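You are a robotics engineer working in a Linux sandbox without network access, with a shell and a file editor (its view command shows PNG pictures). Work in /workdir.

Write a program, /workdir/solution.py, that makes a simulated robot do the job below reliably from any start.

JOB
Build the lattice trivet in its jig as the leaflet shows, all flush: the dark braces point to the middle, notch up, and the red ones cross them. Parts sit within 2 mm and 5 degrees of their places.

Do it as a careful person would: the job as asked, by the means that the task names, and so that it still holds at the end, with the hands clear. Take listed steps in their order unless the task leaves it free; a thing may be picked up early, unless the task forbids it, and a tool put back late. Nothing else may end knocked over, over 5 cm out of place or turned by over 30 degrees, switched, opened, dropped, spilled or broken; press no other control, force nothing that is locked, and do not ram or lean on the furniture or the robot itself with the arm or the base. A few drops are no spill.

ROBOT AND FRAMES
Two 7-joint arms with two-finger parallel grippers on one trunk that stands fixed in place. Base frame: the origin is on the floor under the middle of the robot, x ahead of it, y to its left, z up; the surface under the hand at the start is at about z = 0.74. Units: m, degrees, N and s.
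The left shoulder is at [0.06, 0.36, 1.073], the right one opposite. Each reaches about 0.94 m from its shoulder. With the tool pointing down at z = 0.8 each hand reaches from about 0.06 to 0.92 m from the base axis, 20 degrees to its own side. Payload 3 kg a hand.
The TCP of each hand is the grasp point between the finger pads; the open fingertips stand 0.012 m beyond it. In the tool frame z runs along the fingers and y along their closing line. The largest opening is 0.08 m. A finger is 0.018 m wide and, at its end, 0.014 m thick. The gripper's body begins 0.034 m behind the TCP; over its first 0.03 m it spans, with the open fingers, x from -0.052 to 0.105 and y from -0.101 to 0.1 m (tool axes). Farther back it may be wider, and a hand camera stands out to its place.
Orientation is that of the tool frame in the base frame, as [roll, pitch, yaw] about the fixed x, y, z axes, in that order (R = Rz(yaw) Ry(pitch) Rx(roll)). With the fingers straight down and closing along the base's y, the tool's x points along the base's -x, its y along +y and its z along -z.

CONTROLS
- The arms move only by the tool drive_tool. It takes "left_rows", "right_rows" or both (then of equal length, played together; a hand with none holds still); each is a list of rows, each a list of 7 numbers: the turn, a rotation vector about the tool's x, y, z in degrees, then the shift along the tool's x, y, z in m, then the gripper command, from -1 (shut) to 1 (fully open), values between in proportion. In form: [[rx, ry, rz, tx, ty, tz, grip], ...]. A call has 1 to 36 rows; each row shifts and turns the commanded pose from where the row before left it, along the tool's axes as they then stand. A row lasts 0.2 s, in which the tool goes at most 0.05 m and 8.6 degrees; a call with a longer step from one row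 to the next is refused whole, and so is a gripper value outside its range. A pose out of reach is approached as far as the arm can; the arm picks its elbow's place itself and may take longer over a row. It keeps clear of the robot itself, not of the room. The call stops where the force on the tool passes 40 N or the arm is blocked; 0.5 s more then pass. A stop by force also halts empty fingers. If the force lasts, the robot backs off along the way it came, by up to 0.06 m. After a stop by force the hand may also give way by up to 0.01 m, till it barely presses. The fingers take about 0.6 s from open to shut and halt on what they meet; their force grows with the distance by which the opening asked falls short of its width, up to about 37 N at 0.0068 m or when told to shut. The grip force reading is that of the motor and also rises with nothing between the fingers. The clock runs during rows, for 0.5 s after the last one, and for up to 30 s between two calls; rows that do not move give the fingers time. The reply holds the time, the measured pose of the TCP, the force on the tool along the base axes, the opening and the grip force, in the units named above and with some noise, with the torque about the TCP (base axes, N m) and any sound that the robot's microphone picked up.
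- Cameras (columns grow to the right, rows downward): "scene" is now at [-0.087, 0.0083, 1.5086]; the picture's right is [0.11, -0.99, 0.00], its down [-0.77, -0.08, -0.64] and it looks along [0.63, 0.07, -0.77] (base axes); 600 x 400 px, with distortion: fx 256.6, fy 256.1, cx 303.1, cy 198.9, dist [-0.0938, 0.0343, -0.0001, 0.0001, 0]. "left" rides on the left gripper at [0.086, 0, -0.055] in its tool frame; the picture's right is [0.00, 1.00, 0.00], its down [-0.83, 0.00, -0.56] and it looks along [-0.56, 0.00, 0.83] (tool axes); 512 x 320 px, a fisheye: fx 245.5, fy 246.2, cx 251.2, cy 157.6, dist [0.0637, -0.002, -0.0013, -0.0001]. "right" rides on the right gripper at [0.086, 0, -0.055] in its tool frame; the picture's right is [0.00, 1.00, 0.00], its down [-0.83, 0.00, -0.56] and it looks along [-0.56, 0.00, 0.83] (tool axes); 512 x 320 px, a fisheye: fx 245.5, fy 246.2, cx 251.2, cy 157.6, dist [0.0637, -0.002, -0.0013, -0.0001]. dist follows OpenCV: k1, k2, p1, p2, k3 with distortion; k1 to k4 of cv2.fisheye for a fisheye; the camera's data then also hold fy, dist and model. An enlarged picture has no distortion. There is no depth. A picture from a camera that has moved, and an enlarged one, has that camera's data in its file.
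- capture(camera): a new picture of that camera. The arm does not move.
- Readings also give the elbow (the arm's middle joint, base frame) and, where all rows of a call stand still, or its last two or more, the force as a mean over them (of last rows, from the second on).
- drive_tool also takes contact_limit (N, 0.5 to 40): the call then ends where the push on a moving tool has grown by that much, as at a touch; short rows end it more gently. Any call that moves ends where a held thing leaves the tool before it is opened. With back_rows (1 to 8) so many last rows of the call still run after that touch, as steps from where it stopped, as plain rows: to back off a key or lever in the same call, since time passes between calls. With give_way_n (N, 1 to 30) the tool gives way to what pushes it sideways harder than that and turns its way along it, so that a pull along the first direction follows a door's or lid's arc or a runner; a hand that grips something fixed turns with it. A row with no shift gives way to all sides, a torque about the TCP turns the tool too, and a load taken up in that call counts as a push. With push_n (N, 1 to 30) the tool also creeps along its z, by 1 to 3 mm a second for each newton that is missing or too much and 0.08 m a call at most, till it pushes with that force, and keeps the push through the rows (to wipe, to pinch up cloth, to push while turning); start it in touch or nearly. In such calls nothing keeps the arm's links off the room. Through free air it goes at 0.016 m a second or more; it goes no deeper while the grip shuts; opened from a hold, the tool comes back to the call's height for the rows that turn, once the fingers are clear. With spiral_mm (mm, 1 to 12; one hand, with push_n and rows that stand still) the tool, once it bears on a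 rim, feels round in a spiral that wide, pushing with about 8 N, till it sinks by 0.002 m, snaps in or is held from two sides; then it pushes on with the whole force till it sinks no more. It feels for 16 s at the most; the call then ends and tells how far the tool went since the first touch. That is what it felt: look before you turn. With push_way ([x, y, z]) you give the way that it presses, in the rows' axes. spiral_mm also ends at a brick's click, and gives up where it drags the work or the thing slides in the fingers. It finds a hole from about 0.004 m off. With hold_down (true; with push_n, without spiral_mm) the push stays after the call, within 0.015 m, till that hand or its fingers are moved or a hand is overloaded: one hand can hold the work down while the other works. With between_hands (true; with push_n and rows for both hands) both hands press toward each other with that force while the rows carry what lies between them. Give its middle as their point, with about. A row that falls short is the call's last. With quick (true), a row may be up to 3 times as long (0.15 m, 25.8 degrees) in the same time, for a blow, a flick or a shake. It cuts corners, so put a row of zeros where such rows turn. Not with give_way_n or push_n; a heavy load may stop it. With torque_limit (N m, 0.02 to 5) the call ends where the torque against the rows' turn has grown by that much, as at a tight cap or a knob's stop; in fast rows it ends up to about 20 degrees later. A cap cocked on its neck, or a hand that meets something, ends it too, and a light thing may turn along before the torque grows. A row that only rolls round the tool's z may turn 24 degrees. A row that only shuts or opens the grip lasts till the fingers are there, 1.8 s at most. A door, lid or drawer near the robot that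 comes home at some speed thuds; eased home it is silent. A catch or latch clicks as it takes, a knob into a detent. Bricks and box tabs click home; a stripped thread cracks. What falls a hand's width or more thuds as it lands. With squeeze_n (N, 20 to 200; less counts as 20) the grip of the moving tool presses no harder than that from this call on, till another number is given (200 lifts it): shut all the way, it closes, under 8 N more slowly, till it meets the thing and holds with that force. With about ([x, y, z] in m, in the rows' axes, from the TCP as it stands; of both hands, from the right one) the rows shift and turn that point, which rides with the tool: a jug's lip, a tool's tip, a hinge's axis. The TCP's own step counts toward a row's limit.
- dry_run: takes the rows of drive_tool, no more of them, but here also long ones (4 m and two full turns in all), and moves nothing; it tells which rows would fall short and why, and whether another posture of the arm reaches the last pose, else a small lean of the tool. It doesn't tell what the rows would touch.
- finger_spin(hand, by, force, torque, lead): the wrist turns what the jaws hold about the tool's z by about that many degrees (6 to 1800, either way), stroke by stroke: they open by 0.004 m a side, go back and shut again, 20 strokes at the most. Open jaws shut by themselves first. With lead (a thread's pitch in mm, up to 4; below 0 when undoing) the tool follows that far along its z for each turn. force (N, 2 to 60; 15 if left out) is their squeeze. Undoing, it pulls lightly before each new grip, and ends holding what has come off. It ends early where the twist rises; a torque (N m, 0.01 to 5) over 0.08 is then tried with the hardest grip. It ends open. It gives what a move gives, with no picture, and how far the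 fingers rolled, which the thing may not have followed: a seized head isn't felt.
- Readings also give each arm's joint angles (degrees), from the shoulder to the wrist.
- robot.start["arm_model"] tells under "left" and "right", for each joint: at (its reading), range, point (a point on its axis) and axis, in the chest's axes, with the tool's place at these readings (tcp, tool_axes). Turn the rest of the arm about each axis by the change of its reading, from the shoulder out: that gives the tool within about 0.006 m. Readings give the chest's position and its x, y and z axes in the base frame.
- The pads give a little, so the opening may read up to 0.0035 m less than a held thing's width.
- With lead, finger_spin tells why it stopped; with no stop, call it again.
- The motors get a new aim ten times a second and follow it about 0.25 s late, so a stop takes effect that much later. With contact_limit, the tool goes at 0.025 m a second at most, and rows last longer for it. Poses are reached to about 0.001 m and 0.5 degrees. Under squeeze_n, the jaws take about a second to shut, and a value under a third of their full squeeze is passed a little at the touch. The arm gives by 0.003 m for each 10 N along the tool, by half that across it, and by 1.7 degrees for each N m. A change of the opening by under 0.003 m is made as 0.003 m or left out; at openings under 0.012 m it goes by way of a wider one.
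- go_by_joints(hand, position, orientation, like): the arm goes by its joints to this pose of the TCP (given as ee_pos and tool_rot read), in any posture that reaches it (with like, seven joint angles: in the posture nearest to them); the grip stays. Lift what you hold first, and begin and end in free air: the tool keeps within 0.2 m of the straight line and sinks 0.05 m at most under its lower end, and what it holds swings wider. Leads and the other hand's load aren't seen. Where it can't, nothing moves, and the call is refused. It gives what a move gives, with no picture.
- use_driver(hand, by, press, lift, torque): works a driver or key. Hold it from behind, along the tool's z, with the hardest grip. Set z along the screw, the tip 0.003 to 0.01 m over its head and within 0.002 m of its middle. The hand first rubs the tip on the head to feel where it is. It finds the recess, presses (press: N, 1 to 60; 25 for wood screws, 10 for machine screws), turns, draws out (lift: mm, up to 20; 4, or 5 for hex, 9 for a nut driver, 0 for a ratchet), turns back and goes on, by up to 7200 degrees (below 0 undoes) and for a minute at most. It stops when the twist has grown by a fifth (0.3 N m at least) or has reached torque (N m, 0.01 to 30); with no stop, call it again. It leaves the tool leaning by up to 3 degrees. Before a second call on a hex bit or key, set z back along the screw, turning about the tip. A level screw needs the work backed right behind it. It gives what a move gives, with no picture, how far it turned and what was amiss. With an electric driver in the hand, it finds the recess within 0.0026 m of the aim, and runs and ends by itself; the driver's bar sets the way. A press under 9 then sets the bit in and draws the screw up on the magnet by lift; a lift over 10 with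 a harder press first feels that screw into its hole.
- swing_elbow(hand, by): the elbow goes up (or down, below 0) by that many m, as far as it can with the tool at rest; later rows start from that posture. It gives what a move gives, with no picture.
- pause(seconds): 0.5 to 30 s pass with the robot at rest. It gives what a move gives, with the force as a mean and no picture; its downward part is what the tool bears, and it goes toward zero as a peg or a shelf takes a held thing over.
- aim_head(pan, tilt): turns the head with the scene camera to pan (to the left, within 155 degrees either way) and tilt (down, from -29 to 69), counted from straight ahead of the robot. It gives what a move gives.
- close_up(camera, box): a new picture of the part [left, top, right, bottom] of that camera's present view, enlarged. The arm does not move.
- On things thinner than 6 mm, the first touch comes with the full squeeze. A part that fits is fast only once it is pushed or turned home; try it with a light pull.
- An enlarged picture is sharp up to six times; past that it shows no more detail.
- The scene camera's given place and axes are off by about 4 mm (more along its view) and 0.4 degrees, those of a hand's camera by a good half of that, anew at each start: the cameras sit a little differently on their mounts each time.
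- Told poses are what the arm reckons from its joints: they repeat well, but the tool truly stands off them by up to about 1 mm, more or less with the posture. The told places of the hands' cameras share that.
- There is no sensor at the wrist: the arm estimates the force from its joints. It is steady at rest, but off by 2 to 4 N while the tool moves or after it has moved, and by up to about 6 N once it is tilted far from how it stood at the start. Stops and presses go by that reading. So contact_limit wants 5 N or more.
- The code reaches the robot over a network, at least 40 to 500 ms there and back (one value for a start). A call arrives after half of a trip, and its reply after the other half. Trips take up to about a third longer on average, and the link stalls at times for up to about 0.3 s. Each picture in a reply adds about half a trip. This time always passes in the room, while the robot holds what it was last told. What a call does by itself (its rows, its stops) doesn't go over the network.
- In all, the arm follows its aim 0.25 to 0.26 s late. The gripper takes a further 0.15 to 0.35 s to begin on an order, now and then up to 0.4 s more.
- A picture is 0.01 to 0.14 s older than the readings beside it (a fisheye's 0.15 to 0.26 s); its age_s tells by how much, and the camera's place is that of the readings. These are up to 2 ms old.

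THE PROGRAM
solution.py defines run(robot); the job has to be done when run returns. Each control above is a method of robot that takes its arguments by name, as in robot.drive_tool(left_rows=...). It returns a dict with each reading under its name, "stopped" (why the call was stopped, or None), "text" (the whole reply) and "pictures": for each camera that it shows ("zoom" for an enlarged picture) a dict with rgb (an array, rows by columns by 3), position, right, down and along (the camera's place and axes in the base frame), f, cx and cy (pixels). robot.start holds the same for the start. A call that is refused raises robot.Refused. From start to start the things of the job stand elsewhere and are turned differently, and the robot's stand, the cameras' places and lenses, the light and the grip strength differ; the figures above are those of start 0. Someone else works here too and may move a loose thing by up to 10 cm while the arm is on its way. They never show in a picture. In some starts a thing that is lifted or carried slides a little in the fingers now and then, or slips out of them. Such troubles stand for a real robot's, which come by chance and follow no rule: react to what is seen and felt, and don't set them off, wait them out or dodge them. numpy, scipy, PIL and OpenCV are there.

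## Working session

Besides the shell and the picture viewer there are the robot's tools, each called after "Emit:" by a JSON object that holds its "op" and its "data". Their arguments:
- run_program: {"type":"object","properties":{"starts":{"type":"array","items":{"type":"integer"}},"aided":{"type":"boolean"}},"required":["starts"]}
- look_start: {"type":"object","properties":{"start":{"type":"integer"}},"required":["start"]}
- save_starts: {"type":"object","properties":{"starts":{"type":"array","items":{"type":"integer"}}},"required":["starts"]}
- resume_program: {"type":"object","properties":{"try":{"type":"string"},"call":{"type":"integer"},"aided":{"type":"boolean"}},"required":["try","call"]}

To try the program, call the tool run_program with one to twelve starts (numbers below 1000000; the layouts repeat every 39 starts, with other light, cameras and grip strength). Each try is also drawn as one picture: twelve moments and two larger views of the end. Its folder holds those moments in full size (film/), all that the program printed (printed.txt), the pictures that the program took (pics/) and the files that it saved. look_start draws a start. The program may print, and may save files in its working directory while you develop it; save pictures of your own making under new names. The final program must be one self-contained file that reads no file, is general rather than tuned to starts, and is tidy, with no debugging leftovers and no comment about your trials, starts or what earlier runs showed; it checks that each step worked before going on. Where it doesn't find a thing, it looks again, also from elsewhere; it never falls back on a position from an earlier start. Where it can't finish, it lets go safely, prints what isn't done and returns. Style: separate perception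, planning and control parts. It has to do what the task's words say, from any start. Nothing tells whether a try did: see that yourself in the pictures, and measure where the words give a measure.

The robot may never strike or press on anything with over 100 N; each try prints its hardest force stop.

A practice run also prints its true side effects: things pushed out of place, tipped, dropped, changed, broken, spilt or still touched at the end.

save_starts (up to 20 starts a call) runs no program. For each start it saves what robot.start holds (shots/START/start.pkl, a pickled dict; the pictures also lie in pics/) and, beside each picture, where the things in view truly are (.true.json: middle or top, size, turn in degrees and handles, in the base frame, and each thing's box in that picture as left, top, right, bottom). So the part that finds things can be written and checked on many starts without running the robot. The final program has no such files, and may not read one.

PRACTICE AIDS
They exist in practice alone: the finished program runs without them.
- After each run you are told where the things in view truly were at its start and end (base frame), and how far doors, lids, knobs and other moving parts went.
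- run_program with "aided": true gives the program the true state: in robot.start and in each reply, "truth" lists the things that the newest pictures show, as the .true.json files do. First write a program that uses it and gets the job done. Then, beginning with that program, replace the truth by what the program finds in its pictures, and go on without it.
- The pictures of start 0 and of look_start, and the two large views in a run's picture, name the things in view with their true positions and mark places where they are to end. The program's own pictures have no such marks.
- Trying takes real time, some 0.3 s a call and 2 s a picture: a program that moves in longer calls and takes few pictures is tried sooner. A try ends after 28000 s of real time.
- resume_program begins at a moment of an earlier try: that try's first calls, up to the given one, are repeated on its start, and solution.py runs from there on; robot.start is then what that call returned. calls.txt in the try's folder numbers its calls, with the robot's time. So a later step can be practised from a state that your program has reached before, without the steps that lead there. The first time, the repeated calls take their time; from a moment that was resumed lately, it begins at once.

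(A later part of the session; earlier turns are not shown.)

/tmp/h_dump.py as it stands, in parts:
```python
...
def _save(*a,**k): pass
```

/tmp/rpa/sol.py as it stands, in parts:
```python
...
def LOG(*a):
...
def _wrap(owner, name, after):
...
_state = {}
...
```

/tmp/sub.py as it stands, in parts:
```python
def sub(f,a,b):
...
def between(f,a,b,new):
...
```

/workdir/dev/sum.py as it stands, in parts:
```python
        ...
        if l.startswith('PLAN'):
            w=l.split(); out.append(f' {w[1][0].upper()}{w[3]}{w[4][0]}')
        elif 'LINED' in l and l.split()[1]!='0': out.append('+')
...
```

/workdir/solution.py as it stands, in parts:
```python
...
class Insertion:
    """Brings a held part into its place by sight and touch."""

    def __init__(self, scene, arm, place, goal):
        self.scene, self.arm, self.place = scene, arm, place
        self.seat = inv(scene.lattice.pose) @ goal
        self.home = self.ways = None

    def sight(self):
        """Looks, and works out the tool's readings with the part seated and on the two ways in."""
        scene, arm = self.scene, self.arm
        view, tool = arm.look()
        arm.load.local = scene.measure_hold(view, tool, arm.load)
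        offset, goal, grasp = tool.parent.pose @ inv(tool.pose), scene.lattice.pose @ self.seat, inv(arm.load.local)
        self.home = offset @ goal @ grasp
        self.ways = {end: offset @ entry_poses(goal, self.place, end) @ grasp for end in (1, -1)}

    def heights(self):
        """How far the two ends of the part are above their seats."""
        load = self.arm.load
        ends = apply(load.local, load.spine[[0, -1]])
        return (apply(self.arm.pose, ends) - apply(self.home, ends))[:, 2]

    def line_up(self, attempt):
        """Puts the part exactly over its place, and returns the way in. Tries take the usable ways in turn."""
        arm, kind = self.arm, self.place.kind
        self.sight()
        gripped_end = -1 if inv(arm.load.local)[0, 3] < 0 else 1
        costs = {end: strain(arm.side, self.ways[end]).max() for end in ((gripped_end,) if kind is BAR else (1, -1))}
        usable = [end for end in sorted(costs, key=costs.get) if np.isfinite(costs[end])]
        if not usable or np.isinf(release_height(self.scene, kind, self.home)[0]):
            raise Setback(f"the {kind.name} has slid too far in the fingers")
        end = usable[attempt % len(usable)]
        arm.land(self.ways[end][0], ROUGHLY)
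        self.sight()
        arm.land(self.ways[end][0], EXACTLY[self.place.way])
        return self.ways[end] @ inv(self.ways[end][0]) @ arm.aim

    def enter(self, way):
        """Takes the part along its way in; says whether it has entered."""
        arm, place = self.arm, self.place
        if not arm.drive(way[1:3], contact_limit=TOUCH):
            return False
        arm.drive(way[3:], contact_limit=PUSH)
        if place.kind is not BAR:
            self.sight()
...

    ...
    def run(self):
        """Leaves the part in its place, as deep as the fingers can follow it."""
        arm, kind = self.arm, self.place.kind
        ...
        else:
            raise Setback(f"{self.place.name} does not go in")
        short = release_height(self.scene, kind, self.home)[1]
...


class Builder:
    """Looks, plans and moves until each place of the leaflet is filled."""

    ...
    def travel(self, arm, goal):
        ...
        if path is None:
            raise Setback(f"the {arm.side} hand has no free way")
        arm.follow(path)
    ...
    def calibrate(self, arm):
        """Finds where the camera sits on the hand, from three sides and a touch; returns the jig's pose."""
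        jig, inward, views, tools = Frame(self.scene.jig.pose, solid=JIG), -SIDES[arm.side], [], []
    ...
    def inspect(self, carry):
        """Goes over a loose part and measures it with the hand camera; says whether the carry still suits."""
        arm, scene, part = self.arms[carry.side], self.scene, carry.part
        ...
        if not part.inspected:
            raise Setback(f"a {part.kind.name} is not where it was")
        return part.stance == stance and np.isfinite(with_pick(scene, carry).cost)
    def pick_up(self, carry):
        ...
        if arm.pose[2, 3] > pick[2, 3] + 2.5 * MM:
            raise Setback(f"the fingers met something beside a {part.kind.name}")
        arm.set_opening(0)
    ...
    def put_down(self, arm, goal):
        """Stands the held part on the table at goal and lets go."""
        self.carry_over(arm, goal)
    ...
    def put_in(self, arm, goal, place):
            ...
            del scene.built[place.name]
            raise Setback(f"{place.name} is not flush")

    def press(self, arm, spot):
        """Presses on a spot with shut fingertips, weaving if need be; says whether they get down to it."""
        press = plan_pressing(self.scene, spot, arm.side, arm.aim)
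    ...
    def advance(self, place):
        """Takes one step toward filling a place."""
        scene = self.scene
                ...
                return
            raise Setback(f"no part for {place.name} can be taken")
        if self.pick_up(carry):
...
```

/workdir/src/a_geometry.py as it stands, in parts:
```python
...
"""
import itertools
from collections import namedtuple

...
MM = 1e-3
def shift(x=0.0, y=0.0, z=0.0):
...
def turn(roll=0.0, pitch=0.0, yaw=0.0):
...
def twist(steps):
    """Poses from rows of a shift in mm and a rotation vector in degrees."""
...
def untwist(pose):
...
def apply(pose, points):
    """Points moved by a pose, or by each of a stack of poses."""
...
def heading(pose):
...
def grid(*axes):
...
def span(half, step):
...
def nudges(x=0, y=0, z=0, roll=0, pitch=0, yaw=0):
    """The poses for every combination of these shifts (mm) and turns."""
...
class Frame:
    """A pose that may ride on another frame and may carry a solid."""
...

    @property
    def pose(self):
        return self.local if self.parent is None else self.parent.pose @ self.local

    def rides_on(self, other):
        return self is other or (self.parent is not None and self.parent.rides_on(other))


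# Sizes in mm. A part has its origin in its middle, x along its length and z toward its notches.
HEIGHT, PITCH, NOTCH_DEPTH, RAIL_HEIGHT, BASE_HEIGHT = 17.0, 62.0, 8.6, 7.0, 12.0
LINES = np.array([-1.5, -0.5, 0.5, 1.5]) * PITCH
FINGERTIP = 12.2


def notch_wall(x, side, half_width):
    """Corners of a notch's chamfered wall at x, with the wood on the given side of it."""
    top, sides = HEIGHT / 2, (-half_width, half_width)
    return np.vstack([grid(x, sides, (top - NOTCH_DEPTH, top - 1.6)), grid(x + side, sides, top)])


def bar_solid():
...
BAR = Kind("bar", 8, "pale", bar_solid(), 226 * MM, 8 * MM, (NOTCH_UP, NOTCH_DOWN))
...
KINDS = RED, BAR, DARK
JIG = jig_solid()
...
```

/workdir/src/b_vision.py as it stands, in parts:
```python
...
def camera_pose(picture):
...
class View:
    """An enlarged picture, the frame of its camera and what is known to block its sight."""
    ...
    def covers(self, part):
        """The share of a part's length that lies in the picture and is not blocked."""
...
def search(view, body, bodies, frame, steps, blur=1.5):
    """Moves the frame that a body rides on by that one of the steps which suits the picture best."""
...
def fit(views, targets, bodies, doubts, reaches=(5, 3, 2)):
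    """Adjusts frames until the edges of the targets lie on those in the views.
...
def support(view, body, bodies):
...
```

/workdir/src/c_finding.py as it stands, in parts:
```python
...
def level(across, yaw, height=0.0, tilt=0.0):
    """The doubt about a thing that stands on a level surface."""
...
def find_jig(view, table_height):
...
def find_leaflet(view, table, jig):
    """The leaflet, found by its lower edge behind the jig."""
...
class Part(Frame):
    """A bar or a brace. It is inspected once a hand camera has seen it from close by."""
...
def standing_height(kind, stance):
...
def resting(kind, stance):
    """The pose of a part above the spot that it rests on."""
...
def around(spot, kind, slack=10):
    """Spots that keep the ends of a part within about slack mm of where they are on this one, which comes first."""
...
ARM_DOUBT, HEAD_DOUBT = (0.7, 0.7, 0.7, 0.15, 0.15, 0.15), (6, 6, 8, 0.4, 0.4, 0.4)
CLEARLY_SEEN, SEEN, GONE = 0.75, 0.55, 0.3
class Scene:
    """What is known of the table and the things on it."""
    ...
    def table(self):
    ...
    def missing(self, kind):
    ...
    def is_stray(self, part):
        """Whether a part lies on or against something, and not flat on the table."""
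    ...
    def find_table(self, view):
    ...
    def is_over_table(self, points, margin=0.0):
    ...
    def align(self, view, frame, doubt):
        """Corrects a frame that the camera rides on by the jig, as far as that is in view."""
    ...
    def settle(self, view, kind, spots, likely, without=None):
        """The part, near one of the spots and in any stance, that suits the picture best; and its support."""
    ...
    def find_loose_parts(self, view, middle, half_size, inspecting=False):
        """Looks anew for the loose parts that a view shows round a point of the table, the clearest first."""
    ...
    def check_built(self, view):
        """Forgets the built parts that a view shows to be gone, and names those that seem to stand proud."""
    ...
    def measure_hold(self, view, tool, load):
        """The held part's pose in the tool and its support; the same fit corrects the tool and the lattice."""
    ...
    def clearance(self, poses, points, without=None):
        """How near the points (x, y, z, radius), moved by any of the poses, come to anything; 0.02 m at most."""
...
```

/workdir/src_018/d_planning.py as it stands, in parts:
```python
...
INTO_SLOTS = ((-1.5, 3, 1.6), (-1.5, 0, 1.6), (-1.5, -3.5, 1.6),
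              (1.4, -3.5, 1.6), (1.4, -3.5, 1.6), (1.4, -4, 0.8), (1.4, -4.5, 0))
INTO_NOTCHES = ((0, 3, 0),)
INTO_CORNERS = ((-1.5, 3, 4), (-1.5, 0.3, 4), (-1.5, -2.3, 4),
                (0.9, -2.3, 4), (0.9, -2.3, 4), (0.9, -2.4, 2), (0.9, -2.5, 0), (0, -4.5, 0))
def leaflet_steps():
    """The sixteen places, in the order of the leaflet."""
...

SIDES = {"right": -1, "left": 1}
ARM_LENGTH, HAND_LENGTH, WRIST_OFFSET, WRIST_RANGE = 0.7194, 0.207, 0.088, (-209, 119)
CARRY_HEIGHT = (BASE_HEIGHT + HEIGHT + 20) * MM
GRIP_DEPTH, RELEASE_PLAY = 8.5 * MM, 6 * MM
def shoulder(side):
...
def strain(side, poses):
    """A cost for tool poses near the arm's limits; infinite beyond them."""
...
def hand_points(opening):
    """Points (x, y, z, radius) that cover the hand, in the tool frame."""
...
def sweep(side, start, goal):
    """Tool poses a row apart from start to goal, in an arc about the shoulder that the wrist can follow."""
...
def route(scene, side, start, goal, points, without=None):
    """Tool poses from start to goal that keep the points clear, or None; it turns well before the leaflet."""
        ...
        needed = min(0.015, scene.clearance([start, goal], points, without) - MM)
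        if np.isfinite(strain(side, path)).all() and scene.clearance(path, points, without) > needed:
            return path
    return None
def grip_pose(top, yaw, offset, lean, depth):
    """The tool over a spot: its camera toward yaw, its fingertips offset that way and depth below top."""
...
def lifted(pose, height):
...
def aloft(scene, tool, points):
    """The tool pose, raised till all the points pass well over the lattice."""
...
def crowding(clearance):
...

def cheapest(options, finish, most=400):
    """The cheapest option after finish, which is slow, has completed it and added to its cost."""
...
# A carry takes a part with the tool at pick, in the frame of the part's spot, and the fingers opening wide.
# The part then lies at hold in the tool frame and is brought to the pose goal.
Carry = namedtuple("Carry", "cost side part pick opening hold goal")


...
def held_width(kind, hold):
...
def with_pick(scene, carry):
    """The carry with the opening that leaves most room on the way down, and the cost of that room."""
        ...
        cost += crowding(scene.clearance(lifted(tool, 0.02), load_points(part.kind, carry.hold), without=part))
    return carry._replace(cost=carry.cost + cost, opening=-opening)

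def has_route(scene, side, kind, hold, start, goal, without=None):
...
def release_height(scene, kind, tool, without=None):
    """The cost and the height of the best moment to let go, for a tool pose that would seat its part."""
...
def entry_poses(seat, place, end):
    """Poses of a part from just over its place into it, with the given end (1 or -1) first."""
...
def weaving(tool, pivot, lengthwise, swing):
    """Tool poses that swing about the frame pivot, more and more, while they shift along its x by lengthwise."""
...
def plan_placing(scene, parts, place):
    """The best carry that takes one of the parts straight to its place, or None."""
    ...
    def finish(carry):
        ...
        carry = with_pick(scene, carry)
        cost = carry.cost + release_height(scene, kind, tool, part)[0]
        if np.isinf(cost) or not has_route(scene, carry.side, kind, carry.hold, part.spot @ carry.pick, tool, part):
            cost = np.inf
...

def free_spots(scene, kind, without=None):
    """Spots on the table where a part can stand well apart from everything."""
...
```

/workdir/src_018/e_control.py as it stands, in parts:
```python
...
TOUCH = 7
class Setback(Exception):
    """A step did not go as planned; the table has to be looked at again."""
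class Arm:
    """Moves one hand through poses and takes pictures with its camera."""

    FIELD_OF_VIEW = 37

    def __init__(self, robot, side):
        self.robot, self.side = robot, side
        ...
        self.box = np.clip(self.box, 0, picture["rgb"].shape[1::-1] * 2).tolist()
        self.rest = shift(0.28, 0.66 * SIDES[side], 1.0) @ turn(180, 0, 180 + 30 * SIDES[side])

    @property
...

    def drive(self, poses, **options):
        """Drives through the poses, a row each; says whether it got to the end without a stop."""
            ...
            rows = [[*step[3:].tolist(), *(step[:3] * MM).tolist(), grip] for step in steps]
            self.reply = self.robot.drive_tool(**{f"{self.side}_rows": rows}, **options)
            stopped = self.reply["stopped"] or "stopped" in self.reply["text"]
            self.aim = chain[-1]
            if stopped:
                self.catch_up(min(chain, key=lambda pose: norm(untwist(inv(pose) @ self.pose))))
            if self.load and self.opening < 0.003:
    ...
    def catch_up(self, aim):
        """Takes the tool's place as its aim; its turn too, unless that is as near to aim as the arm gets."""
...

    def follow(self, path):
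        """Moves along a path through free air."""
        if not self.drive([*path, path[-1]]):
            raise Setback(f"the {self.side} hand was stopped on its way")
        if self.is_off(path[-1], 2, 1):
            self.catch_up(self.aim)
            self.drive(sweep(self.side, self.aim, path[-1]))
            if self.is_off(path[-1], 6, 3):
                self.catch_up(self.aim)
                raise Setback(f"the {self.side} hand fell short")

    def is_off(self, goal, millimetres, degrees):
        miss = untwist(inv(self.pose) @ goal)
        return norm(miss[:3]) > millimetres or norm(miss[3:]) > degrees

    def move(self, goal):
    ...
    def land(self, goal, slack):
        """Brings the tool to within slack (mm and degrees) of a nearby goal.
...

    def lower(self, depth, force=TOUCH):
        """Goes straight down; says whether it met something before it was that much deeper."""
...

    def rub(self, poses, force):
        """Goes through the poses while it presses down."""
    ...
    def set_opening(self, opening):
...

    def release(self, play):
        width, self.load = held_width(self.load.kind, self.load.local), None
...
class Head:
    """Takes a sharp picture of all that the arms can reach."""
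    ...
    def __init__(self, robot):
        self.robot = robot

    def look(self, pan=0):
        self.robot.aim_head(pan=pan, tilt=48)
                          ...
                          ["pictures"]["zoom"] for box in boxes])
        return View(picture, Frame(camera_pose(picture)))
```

```bash
cd /workdir && python3 - <<'E'
exec(open('dev/sub.py').read())
f='src/d_planning.py'
sub(f,'''SIDES = {"right": -1, "left": 1}
''','''SIDES, OTHER = {"right": -1, "left": 1}, {"right": "left", "left": "right"}
''')
sub(f,'''        if np.isfinite(strain(side, path)).all() and scene.clearance(path, points, without) > needed:
''','''        within_reach = np.isfinite(strain(side, path))
        if within_reach[within_reach.argmax():].all() and scene.clearance(path, points, without) > needed:
''')
sub(f,'''def cheapest(options, finish, most=400):''','''def ill_luck(scene, tool):
    """A cost for a tool pose over which things have gone wrong more than once."""
    near = [norm((pose - tool)[:2, 3]) < 0.02 and norm(untwist(inv(pose) @ tool)[3:]) < 5 for pose in scene.failed_poses]
    return 3 * max(sum(near) - 1, 0)


def cheapest(options, finish, most=1500):''')
sub(f,'''# The part then lies at hold in the tool frame and is brought to the pose goal.
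Carry = namedtuple("Carry", "cost side part pick opening hold goal")
''','''# The part then lies at hold in the tool frame and is brought to the pose goal. If the other hand is to take
# it over there, next_hold is where it lies in that hand.
Carry = namedtuple("Carry", "cost side part pick opening hold goal next_hold", defaults=[None])
''')
sub(f,'''    return carry._replace(cost=carry.cost + cost, opening=-opening)''','''    return carry._replace(cost=carry.cost + cost + ill_luck(scene, tool), opening=-opening)''')
sub(f,'''        cost = carry.cost + release_height(scene, kind, tool, part)[0]
''','''        cost = carry.cost + release_height(scene, kind, tool, part)[0] + ill_luck(scene, tool)
''')
between(f,'def free_spots(',None,'''def plan_turning(scene, parts, stance):
    """The best carry that holds one of the parts out to the other hand, or None.

    The hands grip it a quarter turn apart, so the one that takes it can stand it a quarter turn nearer to stance.
    """
    def end_grip(kind, stance, end):
        top = standing_height(kind, stance)
        pick = grip_pose(top, end, PITCH * MM if kind is BAR else 0.022, 20, min(top - 2 * MM, 10 * MM))
        return pick, inv(pick) @ resting(kind, stance)

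    options = []
    meetings = shift(0.45, 0, scene.table[2, 3] + 0.14) @ nudges(x=span(50, 50), yaw=np.r_[-30:31:15, 150:211:15])
    for part, end, quarter, side in itertools.product(parts, (0, 180), (90, -90), SIDES):
        if (part.stance + quarter - stance) % 360 == 180:
            continue
        pick, hold = end_grip(part.kind, part.stance, end)
        next_hold = end_grip(part.kind, (part.stance + quarter) % 360, 180 - end)[1]
        goals = meetings @ turn(roll=part.stance + quarter / 2)
        givers, takers = goals @ inv(hold), goals @ inv(next_hold)
        costs = strain(side, part.spot @ pick) + strain(side, givers) + strain(OTHER[side], takers)
        costs += 5 * np.abs(goals[:, 1, 0]) + 10 * np.abs(goals[:, 0, 3] - 0.45)
        options += [Carry(cost, side, part, pick, None, hold, goal, next_hold)
                    for cost, goal, giver in zip(costs, goals, givers) if giver[1, 2] * SIDES[side] < 0]

    def finish(carry):
        carry, part = with_pick(scene, carry), carry.part
        passable = np.isfinite(carry.cost) and has_route(
            scene, carry.side, part.kind, carry.hold, part.spot @ carry.pick, carry.goal @ inv(carry.hold), part)
        return carry if passable else carry._replace(cost=np.inf)

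    return cheapest(options, finish)


def free_spots(scene, kind):
    """Spots on the table where a part can stand well apart from everything."""
    spots = scene.middle @ nudges(*(span(half / MM, 50) for half in scene.half_size), yaw=np.arange(0, 360, 30))
    spines = apply(spots, grid(span(kind.length / 2, 0.02), 0, 0.01))
    free = scene.is_over_table(spines, margin=0.07) & (spines[..., 0].max(1) < scene.leaflet.pose[0, 3] - 0.05)
    for body in scene.bodies():
        local = apply(inv(body.pose), spines)
        outside = np.maximum(np.maximum(body.solid.low - local, local - body.solid.high), 0)
        free &= norm(outside, axis=2).min(1) > 0.04
    return spots[free]


def with_spot(scene, carry, start, spots, suits=None):
    """The carry with a goal on one of the spots, near the tool pose start, where the part suits."""
    side, kind, hold = carry.side, carry.part.kind, carry.hold
    goals = spots @ resting(kind, Part(kind, turn(roll=180) @ hold).stance)
    tools = goals @ inv(hold)
    costs = (strain(side, tools) + 2 * norm(tools[:, :3, 3] - start[:3, 3], axis=1)
             + 8 * np.maximum(np.abs(norm(tools[:, :2, 3] - shoulder(side)[:2], axis=1) - 0.5) - 0.07, 0)
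             + 8 * np.maximum(0.38 - tools[:, 0, 3], 0))
    points = hand_points(held_width(kind, hold) + 2 * RELEASE_PLAY)
    for index in np.argsort(costs)[:min(np.isfinite(costs).sum(), 600):5]:
        if (scene.clearance(lifted(tools[index], 2 * MM), points, carry.part) > MM
                and (not suits or suits(Part(kind, goals[index])))
                and has_route(scene, side, kind, hold, start, tools[index], carry.part)):
            return carry._replace(cost=carry.cost + costs[index], goal=goals[index])
    return carry._replace(cost=np.inf)


def any_grips(part):
    """Carries, still without a goal, that take a part anywhere along it; a skew grip turns it as it shuts."""
    kind, top, carries = part.kind, standing_height(part.kind, part.stance), []
    offsets = np.r_[span(0.0775, 0.0155), -0.106, 0.106] if kind is BAR else span(0.028, 0.014)
    deepest, skews = min(top - 2 * MM, 12 * MM), span(60, 15)
    leans, rolls, depths = (-44, -36, -24, -12, 0, 12, 22), span(14, 14), (deepest, 4.5 * MM)
    for end, offset, lean, roll, depth in grid((0, 180), offsets, leans, rolls, depths):
        square = grip_pose(top, end, offset, lean, min(depth, deepest - abs(roll) * 0.15 * MM))
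        hold = inv(square) @ resting(kind, part.stance)
        point = turn(yaw=end) @ shift(offset, 0, top - depth / 2)
        picks = point @ nudges(yaw=skews) @ turn(roll) @ inv(point) @ square
        costs = (lean / 25) ** 2 + (roll / 10) ** 2 + (skews / 20) ** 2 + (offset / kind.length * 3) ** 2
        costs += 2 * (depth < deepest)
        for side in SIDES:
            carries += [Carry(cost, side, part, pick, None, hold, None)
                        for cost, pick in zip(costs + strain(side, part.spot @ picks), picks)]
    return carries


def plan_fetching(scene, parts, suits=None):
    """The best carry that brings one of the parts, all of one kind, to a free spot where it suits, or None."""
    def finish(carry):
        carry = with_pick(scene, carry)
        if np.isinf(carry.cost):
            return carry
        return with_spot(scene, carry, carry.part.spot @ carry.pick, spots, suits)

    if not parts:
        return None
    spots = free_spots(scene, parts[0].kind)
    return cheapest([carry for part in parts for carry in any_grips(part)], finish)


Reach = namedtuple("Reach", "cost side tool")


def plan_reaching(scene, starts, tools, costs, points):
    """The best of the tool poses for either hand, given where each one starts, or None."""
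    options = [Reach(cost + norm(untwist(inv(start) @ tool)[3:]) / 90 + 5 * norm((tool - start)[:3, 3]), side, tool)
               for side, start in starts.items() for tool, cost in zip(tools, costs + strain(side, tools))]
    return cheapest(options, lambda reach: reach._replace(
        cost=reach.cost + crowding(scene.clearance(reach.tool, points)) + ill_luck(scene, reach.tool)))


def plan_pressing(scene, starts, spot):
    """The best way to put shut fingertips on a spot, or None."""
    ways, points = grid(np.arange(0, 360, 15), span(24, 8)), hand_points(0)
    tools = np.array([spot @ grip_pose(0, yaw, -9 * MM * np.sign(lean), lean, 0) for yaw, lean in ways])
    return plan_reaching(scene, starts, tools, (ways[:, 1] / 8) ** 2, points[points[:, 2] < -0.015])


def plan_looking(scene, starts, spot):
    """The best way to look down on a spot with a hand camera, or None."""
    ways, sighted = grid(np.arange(0, 360, 30), (0, 10, 20, 30)), shift(-0.082, 0, 0.194)
    tools = np.array([spot @ turn(yaw=yaw) @ turn(180, slant - 34) @ inv(sighted) for yaw, slant in ways])
    return plan_reaching(scene, starts, tools, (ways[:, 1] / 8) ** 2, hand_points(0.08))
''')
f='src/e_control.py'
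sub(f,'''    FIELD_OF_VIEW = 37
''','''    FIELD_OF_VIEW = 37
    REST_JOINTS = [-60, 15, 0, 120, 0, 45, 0]
''')
sub(f,'''        self.rest = shift(0.28, 0.66 * SIDES[side], 1.0) @ turn(180, 0, 180 + 30 * SIDES[side])
''','''        self.rest = shift(0.35, 0.86 * SIDES[side], 0.93) @ turn(180, 0, -120 * SIDES[side])
        self.goal = self.rest
''')
sub(f,'''    def drive(self, poses, **options):''','''    @property
    def is_resting(self):
        return norm((self.aim - self.rest)[:3, 3]) < 0.01

    @property
    def is_wound(self):
        """Whether the elbow has wandered so far that a joint may soon run into its end."""
        joints = self.reply[f"{self.side}_joint angles"]
        return joints[1] < 0 or abs(joints[2]) > 35

    def unwind(self):
        """Goes to rest by the joints, with the elbow up."""
        try:
            self.reply = self.robot.go_by_joints(hand=self.side, position=self.rest[:3, 3].tolist(),
                                                 orientation=[180, 0, heading(self.rest)], like=self.REST_JOINTS)
            self.catch_up(self.rest)
        except self.robot.Refused:
            self.move(self.rest)

    def drive(self, poses, **options):''')
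sub(f,'''            self.reply = self.robot.drive_tool(**{f"{self.side}_rows": rows}, **options)
''','''            try:
                self.reply = self.robot.drive_tool(**{f"{self.side}_rows": rows}, **options)
            except self.robot.Refused as refusal:
                raise Setback(f"the {self.side} arm refused a move") from refusal
''')
between(f,'    def follow(self, path):','    def is_off(','''    def follow(self, path):
        """Moves along a path through free air."""
        self.goal = path[-1]
        if not self.drive([*path, self.goal]):
            raise Setback(f"the {self.side} hand was stopped on its way")
        for _ in range(3):
            if self.is_off(self.goal, 2, 1):
                self.catch_up(self.aim)
                self.drive(sweep(self.side, self.aim, self.goal))
        if self.is_off(self.goal, 6, 3):
            self.catch_up(self.aim)
            raise Setback(f"the {self.side} hand fell short")

''')
between(f,'    def lower(self, depth','    def rub(','''    def feel(self, step, force=TOUCH):
        """Shifts the tool slowly by a step; says whether it met something on the way."""
        shares = np.linspace(0, 1, int(norm(step) / 0.003) + 2)[1:]
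        return not self.drive([shift(*share * np.asarray(step)) @ self.aim for share in shares], contact_limit=force)

    def lower(self, depth, force=TOUCH):
        return self.feel((0, 0, -depth), force)

''')
sub(f,'''    def release(self, play):''','''    def grip(self, kind, hold):
        """Shuts the fingers on a part that is to lie at hold."""
        wide = self.asked_opening
        self.set_opening(0)
        if not -4 * MM < self.opening - held_width(kind, hold) < 2 * MM:
            self.set_opening(wide)
            raise Setback(f"the {self.side} fingers did not close on a {kind.name}")
        self.load = Part(kind, hold)

    def release(self, play):''')
sub(f,'''        self.robot = robot

    def look(self, pan=0):''','''        self.robot, self.mount_error = robot, np.eye(4)

    def look(self, pan):''')
sub(f,'''        return View(picture, Frame(camera_pose(picture)))''','''        return View(picture, Frame(self.mount_error, Frame(camera_pose(picture))))''')
E
cat > src/f_builder.py <<'E'


# ------------------------------------------------------------------------------------------------
# Control: the job
# ------------------------------------------------------------------------------------------------

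PUSH, FLUSH, ENTERED = 15, 1.6 * MM, 2.5 * MM
PATIENCE = 14
ROUGHLY = (1, 1, 1, 0.6, 0.6, 0.6)
EXACTLY = {INTO_SLOTS: (0.6, 0.25, 0.8, 0.5, 0.3, 0.2), INTO_NOTCHES: (0.35, 0.35, 1, 0.4, 0.3, 0.13),
           INTO_CORNERS: (0.4, 0.3, 0.6, 0.5, 0.5, 0.3)}


class Insertion:
    """Brings a held part into its place by sight and touch."""

    def __init__(self, scene, arm, place, goal):
        self.scene, self.arm, self.place = scene, arm, place
        self.seat, self.first_hold = inv(scene.lattice.pose) @ goal, arm.load.local
        self.gripped_end = -1 if inv(arm.load.local)[0, 3] < 0 else 1
        self.home = self.ways = None

    def sight(self):
        """Looks, and works out the tool's readings with the part seated and on the two ways in."""
        scene, arm = self.scene, self.arm
        view, tool = arm.look()
        arm.load.local, share = scene.measure_hold(view, tool, arm.load)
        offset, goal, grasp = tool.parent.pose @ inv(tool.pose), scene.lattice.pose @ self.seat, inv(arm.load.local)
        self.home = offset @ goal @ grasp
        self.ways = {end: offset @ entry_poses(goal, self.place, end) @ grasp for end in (1, -1)}
        return share

    def check_hold(self):
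        """Looks, and gives up on a part that has slid so far that it has to be gripped anew."""
        arm, kind = self.arm, self.place.kind
        share = self.sight()
        slide = untwist(arm.load.local @ inv(self.first_hold))
        # An upper bar shows no notches, so only a small slide of it can be measured well.
        limit = 1.5 if self.place.way is INTO_NOTCHES else 6
        if share < SEEN or np.abs(slide).max() > limit or np.isinf(release_height(self.scene, kind, self.home)[0]):
            raise Setback(f"the {kind.name} has slid in the fingers")

    def heights(self):
        """How far the two ends of the part are above their seats."""
        load = self.arm.load
        ends = apply(load.local, load.spine[[0, -1]])
        return (apply(self.arm.pose, ends) - apply(self.home, ends))[:, 2]

    def way_left(self):
        return self.arm.pose[2, 3] - self.home[2, 3]

    def line_up(self, attempt):
        """Puts the part exactly over its place, and returns the way in. Tries take the usable ways in turn."""
        arm, place = self.arm, self.place
        self.check_hold()
        costs = {end: strain(arm.side, self.ways[end]).max()
                 for end in ((self.gripped_end,) if place.kind is BAR else (1, -1))}
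        usable = [end for end in sorted(costs, key=costs.get) if np.isfinite(costs[end])]
        if not usable:
            raise Setback(f"{place.name} is out of reach")
        end = usable[attempt % len(usable)]
        drop = max(arm.aim[2, 3] - self.ways[end][0][2, 3], 0.005)
        arm.move(lifted(self.ways[end][0], drop))
        if arm.lower(drop) and arm.pose[2, 3] > self.ways[end][0][2, 3] + 2 * MM:
            raise Setback(f"something lies over {place.name}")
        self.check_hold()
        arm.land(self.ways[end][0], EXACTLY[place.way])
        return self.ways[end] @ inv(self.ways[end][0]) @ arm.aim

    def enter(self, way):
        """Takes the part along its way in; says whether it has entered."""
        arm, place = self.arm, self.place
        if not arm.drive(way[1:3], contact_limit=TOUCH):
            return False
        arm.drive(way[3:], contact_limit=PUSH)
        if place.kind is not BAR:
            self.sight()
            return self.heights().max() < place.entry - ENTERED
        arm.lower(self.way_left() + 3 * MM)
        self.sight()
        for _ in range(3):
            if self.heights().max() > FLUSH:
                self.weave()
        return self.way_left() < 3.5 * MM

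    def weave(self):
        """Swings a bar about its gripped end while pressing, so that the other end drops in."""
        arm = self.arm
        pivot = Part(BAR, arm.aim @ arm.load.local).spot @ turn(yaw=90 - 90 * self.gripped_end) @ shift(BAR.length / 2)
        arm.rub(weaving(arm.aim, pivot, (2.5, 0) if self.place.way is INTO_SLOTS else (0, 1.2), 1.5), 12)
        self.sight()

    def run(self):
        """Leaves the part in its place, as deep as the fingers can follow it."""
        arm = self.arm
        for attempt in range(4):
            way = self.line_up(attempt)
            if self.enter(way):
                break
            arm.move(lifted(way[0], 8 * MM))
        else:
            raise Setback(f"{self.place.name} does not go in")
        short = release_height(self.scene, self.place.kind, self.home)[1]
        arm.lower(self.way_left() + (-short if short else 6 * MM), PUSH)
        arm.release(RELEASE_PLAY)


class Workshop:
    """The two arms and the head: moves them about the scene, and keeps the scene up to date."""

    def __init__(self, robot):
        self.arms = {side: Arm(robot, side) for side in SIDES}
        self.head = Head(robot)
        self.scene = None

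    def travel(self, arm, goal):
        path = route(self.scene, arm.side, arm.aim, goal, arm.points)
        if path is None:
            arm.goal = goal
            raise Setback(f"the {arm.side} hand has no free way")
        arm.follow(path)

    def rise(self, arm):
        arm.move(aloft(self.scene, arm.aim, arm.points))

    def park(self, arm):
        if not arm.is_resting:
            self.rise(arm)
            self.travel(arm, arm.rest)
        if arm.is_wound:
            arm.unwind()

    def engage(self, side, opening):
        """The empty arm of that side, ready to move, with the other one out of its way."""
        arm = self.arms[side]
        self.park(self.arms[OTHER[side]])
        if arm.is_wound:
            self.park(arm)
        arm.asked_opening = opening
        return arm

    def starts(self):
        return {side: arm.aim for side, arm in self.arms.items()}

    def prepare(self, pan):
        """Finds the jig and its surroundings, and brings the three cameras to agree on it."""
        for arm in self.arms.values():
            arm.move(lifted(arm.aim, max(arm.rest[2, 3] - arm.aim[2, 3], 0)))
            arm.unwind()
        view = self.head.look(pan)
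        jig = find_jig(view, TABLE_HEIGHT)
        if not jig:
            raise Setback("the jig is not to be seen")
        self.scene, seen = Scene(jig), jig.pose
        self.find_surroundings(view)
        right, left = (self.calibrate(side) for side in SIDES)
        jig.local = right @ twist(untwist(inv(right) @ left) / 2)
        view.camera.local = inv(view.camera.parent.pose) @ jig.pose @ inv(seen) @ view.camera.pose
        self.scene.align(view, view.camera, HEAD_DOUBT)
        self.head.mount_error = view.camera.local
        self.find_surroundings(view)
        self.scene.find_loose_parts(view, self.scene.middle, self.scene.half_size)

    def find_surroundings(self, view):
        scene = self.scene
        scene.find_table(view)
        scene.leaflet = find_leaflet(view, scene.table, scene.jig) or scene.leaflet
        if not scene.leaflet:
            raise Setback("the leaflet is not to be seen")

    def calibrate(self, side):
        """Finds where the camera sits on the hand, from three sides and a touch; returns the jig's pose."""
        arm, jig, inward = self.engage(side, 0.08), Frame(self.scene.jig.pose, solid=JIG), -SIDES[side]
        looks = []
        for x, y, z, yaw in ((-0.03, -0.07, 0.17, 90), (-0.12, -0.03, 0.17, 0), (-0.07, -0.05, 0.08, 40)):
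            self.travel(arm, self.scene.jig.pose @ shift(x, y * inward, z) @ turn(180, 0, 180 + yaw * inward))
            looks.append(arm.look())
        views, tools = zip(*looks)
        search(views[0], jig, [jig], jig, nudges(span(26, 2), span(26, 2), span(9, 3)), blur=3)
        fit(views[:1], [jig], [jig], {jig: level(5, 2, height=5)}, reaches=(8, 5))
        mounts = tuple(view.camera for view in views)
        doubts = {mounts: (2, 2, 5, 0.3, 0.3, 0.3), **{tool: (0.3, 0.3, 0.3, 0.06, 0.06, 0.06) for tool in tools}}
        fit(views, [jig], [jig], {jig: level(5, 1, height=5), **doubts}, reaches=(12, 8, 4))
        arm.set_opening(0)
        floor = lifted(arm.aim, jig.pose[2, 3] + FINGERTIP * MM - arm.aim[2, 3])
        arm.move(lifted(floor, 0.02))
        touched = arm.lower(0.04)
        sink = shift(z=arm.pose[2, 3] - floor[2, 3])
        arm.move(lifted(floor, CARRY_HEIGHT))
        for frame in (jig, *mounts):
            frame.local = inv(frame.pose @ inv(frame.local)) @ sink @ frame.pose
        fit(views, [jig], [jig], {jig: level(3, 1), **doubts}, reaches=(5, 3, 2))
        if not touched or min(support(view, jig, [jig]) for view in views) < SEEN:
            raise Setback(f"the {side} camera does not agree on the jig")
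        arm.mount.local = mounts[0].local
        return jig.pose

    def look_around(self, pan):
        """Clears the hands, and returns the head's view."""
        for arm in self.arms.values():
            self.park(arm)
        view = self.head.look(pan)
        self.scene.align(view, view.camera, HEAD_DOUBT)
        return view

    def look_down(self, pose):
        """Looks for the parts round a point of the table with a hand camera."""
        scene = self.scene
        spot = shift(*pose[:2, 3], scene.table[2, 3])
        look = plan_looking(scene, self.starts(), spot)
        if look:
            arm = self.engage(look.side, 0.08)
            self.travel(arm, look.tool)
            view, tool = arm.look()
            scene.align(view, tool, ARM_DOUBT)
            scene.find_loose_parts(view, spot, (0.3, 0.3), inspecting=True)

    def look_for_missing(self):
        """Looks down on the jig and then all over the table, until every part is accounted for."""
        scene = self.scene
        spots = scene.middle @ nudges(x=(-200, 120), y=span(330, 330))
        for spot in [scene.table, *sorted(spots, key=lambda spot: norm(spot - scene.table))]:
            if any(map(scene.missing, KINDS)):
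                self.look_down(spot)

    def inspect(self, arm, carry):
        """Goes over a loose part and measures it with the hand camera; says whether the carry still suits."""
        scene, part = self.scene, carry.part
        self.travel(arm, lifted(part.spot @ carry.pick, CARRY_HEIGHT))
        stance = part.stance
        seen, share = scene.settle(arm.look()[0], part.kind, around(part.spot, part.kind), [stance], without=part)
        part.inspected = share > SEEN
        if not part.inspected:
            raise Setback(f"a {part.kind.name} is not where it was")
        part.local = seen.pose
        return part.stance == stance and np.isfinite(with_pick(scene, carry).cost)

    def pick_up(self, carry):
        """Looks at the part, grips and lifts it. Returns the arm, or None if what it sees calls for another plan."""
        arm, part = self.engage(carry.side, carry.opening), carry.part
        if not self.inspect(arm, carry):
            return None
        pick = part.spot @ carry.pick
        arm.asked_opening = with_pick(self.scene, carry).opening
        arm.move(lifted(pick, 0.03))
        arm.land(lifted(pick, 0.02), ROUGHLY)
        arm.lower(arm.pose[2, 3] - pick[2, 3])
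        if arm.pose[2, 3] > pick[2, 3] + 2.5 * MM:
            raise Setback(f"the fingers met something beside a {part.kind.name}")
        arm.grip(part.kind, twist(untwist(inv(arm.pose) @ pick) * (1, 0, 1, 0, 1, 0)) @ carry.hold)
        self.scene.loose.remove(part)
        self.rise(arm)
        return arm

    def carry_over(self, arm, goal):
        self.travel(arm, aloft(self.scene, goal @ inv(arm.load.local), arm.points))

    def look_at_load(self, arm):
        """Measures the hold, and says whether that worked."""
        hold, share = self.scene.measure_hold(*arm.look(), arm.load)
        if share > SEEN:
            arm.load.local = hold
        return share > SEEN

    def put_down(self, arm, goal):
        """Stands the held part on the table at goal and lets go."""
        self.carry_over(arm, goal)
        self.look_at_load(arm)
        arm.move(lifted(goal @ inv(arm.load.local), 0.02))
        self.let_go(arm, 0.03)

    def let_go(self, arm, depth):
        arm.lower(depth)
        kind, stance = arm.load.kind, Part(arm.load.kind, arm.pose @ arm.load.local).stance
        pose = arm.pose @ arm.load.local
        spot = shift(*pose[:2, 3], self.scene.table[2, 3]) @ turn(yaw=heading(pose))
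        self.scene.loose.append(Part(kind, spot @ resting(kind, stance)))
        arm.release(2 * RELEASE_PLAY)
        self.rise(arm)

    def put_away(self, arm, suits=None):
        """Stands the held part on a free spot, if possible one where it suits."""
        self.rise(arm)
        carry = Carry(0, arm.side, arm.load, None, None, arm.load.local, None)
        for wish in (suits, None):
            goal = with_spot(self.scene, carry, arm.aim, free_spots(self.scene, arm.load.kind), wish).goal
            if goal is not None:
                return self.put_down(arm, goal)
        raise Setback(f"there is no room for a {arm.load.kind.name}")

    def hand_over(self, giver, carry):
        """Lets the other hand take the held part, and returns that arm."""
        kind, taker = giver.load.kind, self.arms[OTHER[giver.side]]
        self.carry_over(giver, carry.goal)
        if not self.look_at_load(giver):
            raise Setback(f"the {kind.name} has slid in the fingers")
        giver.move(carry.goal @ inv(giver.load.local))
        grip = giver.pose @ giver.load.local @ inv(carry.next_hold)
        taker.asked_opening = held_width(kind, carry.next_hold) + 0.014
        self.travel(taker, grip @ shift(z=-0.12))
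        try:
            taker.move(grip @ shift(z=-0.025))
            taker.land(grip @ shift(z=-0.025), ROUGHLY)
            taker.feel((grip - taker.pose)[:3, 3])
            if taker.is_off(grip, 3, 2):
                raise Setback(f"the hands did not meet on a {kind.name}")
            giver.set_opening(0)
            taker.grip(kind, carry.next_hold)
            giver.release(0.014)
        finally:
            for arm in (giver, taker):
                if not arm.load:
                    arm.move(arm.aim @ shift(z=-0.12))
        self.park(giver)
        return taker

    def press(self, spot):
        """Presses on a spot with shut fingertips, weaving if need be; says whether they get down to it."""
        press = plan_pressing(self.scene, self.starts(), spot)
        if not press:
            raise Setback("no hand can press there")
        arm = self.engage(press.side, 0)
        self.travel(arm, lifted(press.tool, 0.022))
        arm.lower(0.03, PUSH)
        if arm.pose[2, 3] - press.tool[2, 3] > FLUSH:
            arm.rub(weaving(arm.aim, spot @ shift(0.1), (0, 2), 1.2), 2 * PUSH)
        proud = arm.pose[2, 3] - press.tool[2, 3]
        self.rise(arm)
        return abs(proud) < FLUSH


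class Builder:
    """Looks, plans and moves until each place of the leaflet is filled."""

    def __init__(self, robot):
        self.shop = Workshop(robot)
        self.places = {place.name: place for place in leaflet_steps()}
        self.prepared, self.trouble, self.pressed = False, [], None

    @property
    def scene(self):
        return self.shop.scene

    def open_places(self):
        return [place for name, place in self.places.items() if not self.scene or name not in self.scene.built]

    def put_in(self, arm, goal, place):
        """Puts the held part into its place and presses it home."""
        self.shop.carry_over(arm, goal)
        Insertion(self.scene, arm, place, goal).run()
        part = Part(place.kind, self.scene.lattice.pose @ place.pose)
        self.scene.loose.append(part)
        self.shop.rise(arm)
        self.press_home(part, place, first_end=-np.sign((inv(part.pose) @ arm.pose)[0, 3]) or 1)

    def press_home(self, part, place, first_end=1):
        """Presses on a part that lies in its place, and counts it as built if it feels flush."""
        scene, self.pressed = self.scene, place
        seated = Part(place.kind, place.pose, scene.lattice)
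        for along in (first_end, -first_end) if place.kind is BAR else (0,):
            if not self.shop.press(seated.spot @ shift(along * PITCH * MM, 0, HEIGHT * MM)):
                raise Setback(f"{place.name} is not flush")
        scene.loose.remove(part)
        scene.built[place.name] = seated

    def clear_stray(self, part, place):
        """Presses a part home that has fallen into the open place, or else stands it on the table."""
        ends = apply(inv(self.scene.lattice.pose @ place.pose) @ part.pose, part.spine[[0, -1]])
        in_place = np.abs(np.abs(ends[:, :2]) - part.spine[-1, :2]).max() < 2.5 * MM
        if in_place and (part.kind, part.stance) == (place.kind, place.stance) and self.pressed is not place:
            self.press_home(part, place)
        elif not self.fetch([part]):
            raise Setback(f"a fallen {part.kind.name} can't be taken")

    def fetch(self, parts, suits=None):
        """Moves one of the parts to a free spot; says whether there was a way to."""
        carry = plan_fetching(self.scene, parts, suits)
        arm = carry and self.shop.pick_up(carry)
        if arm:
            self.shop.put_down(arm, carry.goal)
        return bool(carry)

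    def stand_up(self, parts, place):
        """Turns one of the parts toward the stance that the place needs; says whether there was a way to."""
        def suits(part):
            return plan_placing(scene, [part], place) if part.stance == place.stance else turnable(part)

        def turnable(part):
            return plan_turning(scene, [part], place.stance)

        scene, carry = self.scene, plan_turning(self.scene, parts, place.stance)
        if not carry:
            return self.fetch(parts, turnable)
        arm = self.shop.pick_up(carry)
        if arm:
            self.shop.put_away(self.shop.hand_over(arm, carry), suits)
        return True

    def advance(self, place):
        """Takes one step toward filling a place."""
        scene = self.scene
        strays = [part for part in scene.loose if scene.is_stray(part)]
        if strays:
            return self.clear_stray(max(strays, key=lambda part: part.pose[2, 3]), place)
        parts = [part for part in scene.loose if part.kind is place.kind]
        ready = [part for part in parts if part.stance == place.stance]
        carry = plan_placing(scene, ready, place)
        if carry:
            arm, self.pressed = self.shop.pick_up(carry), None
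            return arm and self.put_in(arm, carry.goal, place)
        if self.fetch(ready, lambda part: plan_placing(scene, [part], place)):
            return
        if self.stand_up([part for part in parts if part.stance % 180], place):
            return
        doubtful = [part for part in parts if not part.inspected]
        if doubtful:
            return self.shop.look_down(doubtful[0].pose)
        if scene.missing(place.kind) or not self.stand_up([part for part in parts if part not in ready], place):
            raise Setback(f"no part for {place.name} can be taken")

    def note_trouble(self):
        """Remembers what the arms were heading for, and where they were, when a step went wrong."""
        busy = [arm for arm in self.shop.arms.values() if not arm.is_resting]
        self.scene.failed_poses += [arm.goal for arm in busy]
        self.trouble = self.trouble or [arm.pose for arm in busy]

    def take_stock(self, pan):
        """Frees the hands, finds the loose parts anew, and checks the built ones."""
        shop, scene = self.shop, self.scene
        for arm in sorted(shop.arms.values(), key=lambda arm: bool(arm.load)):
            if arm.load:
                shop.put_away(arm)
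            shop.park(arm)
        view = shop.look_around(pan)
        shop.find_surroundings(view)
        scene.find_loose_parts(view, scene.middle, scene.half_size)
        while self.trouble:
            shop.look_down(self.trouble.pop())
        shop.look_for_missing()
        if not any(map(scene.is_stray, scene.loose)):
            for name in scene.check_built(view):
                scene.loose.append(scene.built.pop(name))
                self.press_home(scene.loose[-1], self.places[name])
            shop.look_for_missing()

    def build(self):
        """Goes on until the trivet stands checked, or too many steps in a row have got it no further."""
        upset, idle, fewest = None, 0, len(self.places)
        while idle < PATIENCE:
            pan, todo = (0, 0, 12, -12)[idle % 4], self.open_places()
            try:
                if not self.prepared:
                    self.shop.prepare(pan)
                    self.prepared = True
                    self.shop.look_for_missing()
                elif upset or not todo:
                    self.take_stock(pan)
                    if not self.open_places():
                        return None
                else:
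                    self.advance(todo[0])
                upset = None
            except Setback as setback:
                upset = setback
                if self.prepared:
                    self.note_trouble()
            idle = 0 if len(self.open_places()) < fewest else idle + 1
            fewest = min(fewest, len(self.open_places()))
        return upset

    def finish(self):
        """Lets go of what the hands hold, and takes them away."""
        for arm in sorted(self.shop.arms.values(), key=lambda arm: bool(arm.load)):
            with contextlib.suppress(Setback):
                if arm.load:
                    self.shop.put_away(arm)
            with contextlib.suppress(Setback):
                if arm.load:
                    self.shop.let_go(arm, 0.2)
                if self.prepared:
                    self.shop.park(arm)


def run(robot):
    builder = Builder(robot)
    setback = builder.build()
    builder.finish()
    if builder.open_places():
        print("Not done:", ", ".join(place.name for place in builder.open_places()))
    if setback:
        print("Stopped because", setback)
E
python3 - <<'E'
exec(open('/workdir/dev/sub.py').read())
sub('src/a_geometry.py','import itertools\n','import contextlib\nimport itertools\n')
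sub('src/a_geometry.py','FINGERTIP = 12.2\n','FINGERTIP = 12.2\nTABLE_HEIGHT = 0.74\n')
E
cat > dev/hooks.py <<'E'
def _eul(T): return Rotation.from_matrix(T[:3, :3]).as_euler("xyz", degrees=True).round().astype(int).tolist()
def _desc(s, p): return f"{p.kind.name[0]}{p.stance}{'!' if s.is_stray(p) else ''}{(p.pose[:3 if s.is_stray(p) else 2, 3] * 1e3).round().astype(int).tolist()}{_eul(p.spot) if s.is_stray(p) else round(heading(p.pose))}".replace(" ", "")
def _cal(r, self, side):
    views, targets, bodies, doubts = _state["fit"]; arm = self.arms[side]
    LOG("CAL", arm.side, "mount", untwist(inv(arm.told_mount) @ arm.mount.local), "jig", untwist(r), np.array([support(v, targets[0], bodies) for v in views]))
_wrap(Workshop, "calibrate", _cal)
def _parts(r, s, view, *a, **k):
    LOG("SURVEY", "hand" if k else "head", "leaflet", untwist(inv(s.table) @ s.leaflet.pose)[[0, 1, 5]], "jig %.2f" % support(view, s.jig, s.bodies()), "missing", [s.missing(k) for k in KINDS], " ".join(_desc(s, p) for p in s.loose if view.covers(p) > .5))
    _save("survey", view, s.bodies(), s.bodies(), 1)
_wrap(Scene, "find_loose_parts", _parts)
_old_pick = Workshop.pick_up
def _pick(self, c):
    how = "H" if c.next_hold is not None else "F" if c.goal[2, 3] < self.scene.table[2, 3] + .012 else ""
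    LOG("PLAN", _state.get("place"), c.side[0] + how, round(c.cost, 2), _desc(self.scene, c.part), "pick", _eul(c.part.spot @ c.pick), "put", c.goal[:2, 3] * 1e3, _eul(c.goal @ inv(c.hold)), round(c.opening * 1e3))
    _state["carry"] = c
    return _old_pick(self, c)
Workshop.pick_up = _pick
_old_advance = Builder.advance
def _advance(self, place):
    _state["place"] = place.name
    return _old_advance(self, place)
Builder.advance = _advance
def _settle(r, s, view, kind, spots, likely, without=None):
    if without:
        LOG("  SETTLE", untwist(inv(spots[0]) @ r[0].spot), r[0].stance, round(r[1], 2)); _save("settle", view, [r[0]], s.bodies(without) + [r[0]], 1)
_wrap(Scene, "settle", _settle)
def _hold(r, s, view, tool, load):
    views, targets, bodies, doubts = _state["fit"]; held = targets[0]; c = _state["carry"]
    LOG("  SIGHT h", untwist(r[0] @ inv(c.hold)), "arm", untwist(tool.local)[[0, 1, 2, 5]], "part-goal", untwist(inv(c.goal) @ held.pose), "sup", round(r[1], 2), round(support(view, s.jig, bodies), 2), "lat", untwist(s.lattice.local)[[0, 1, 5]])
    _save("sight", view, targets, bodies, 1)
_wrap(Scene, "measure_hold", _hold)
def _heights(r, self): LOG("  HEIGHTS", self.heights() * 1e3, round(self.way_left() * 1e3, 1))
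_wrap(Insertion, "sight", _heights)
def _lined(r, self, attempt): LOG("  LINED", attempt, min((untwist(inv(w[0]) @ self.arm.pose) for w in self.ways.values()), key=norm))
_wrap(Insertion, "line_up", _lined)
_old_release = Arm.release
def _release(self, play):
    LOG("  RELEASE"); return _old_release(self, play)
Arm.release = _release
def _wig(r, self, *a): LOG("  WIGGLED")
_wrap(Arm, "rub", _wig)
_wrap(Arm, "unwind", lambda r, self: LOG("  UNWOUND", self.side, self.reply[self.side + "_joint angles"], self.pose[:3, 3]))
_wrap(None, "plan_pressing", lambda r, *a: _state.__setitem__("press", r))
_old_rise = Workshop.rise
def _rise(self, arm):
    p = _state.get("press")
    if p and p.side == arm.side and norm((arm.pose - p.tool)[:2, 3]) < .01 and arm.opening < .003:
        LOG("  PRESSED", round((arm.pose - p.tool)[2, 3] * 1e3, 2), p.side, round(p.cost, 1)); _state["press"] = None
    return _old_rise(self, arm)
Workshop.rise = _rise
_old_check = Scene.check_built
def _check(s, view):
    before = set(s.built); sups = np.array([support(view, p, s.bodies()) for p in s.built.values()])
    r = _old_check(s, view); LOG("NOTE check", "proud", r, "gone", sorted(before - set(s.built)), " " * 40, sups); return r
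Scene.check_built = _check
_old_init = Setback.__init__
def _setback(self, *a): LOG("SETBACK", *a); _old_init(self, *a)
Setback.__init__ = _setback
E
sed -i "s/{w\[3\]}{w\[4\]\[0\]}/{w[3]}{w[4]}/" dev/sum.py; python3 dev/make.py
```

```text
1851 lines
```

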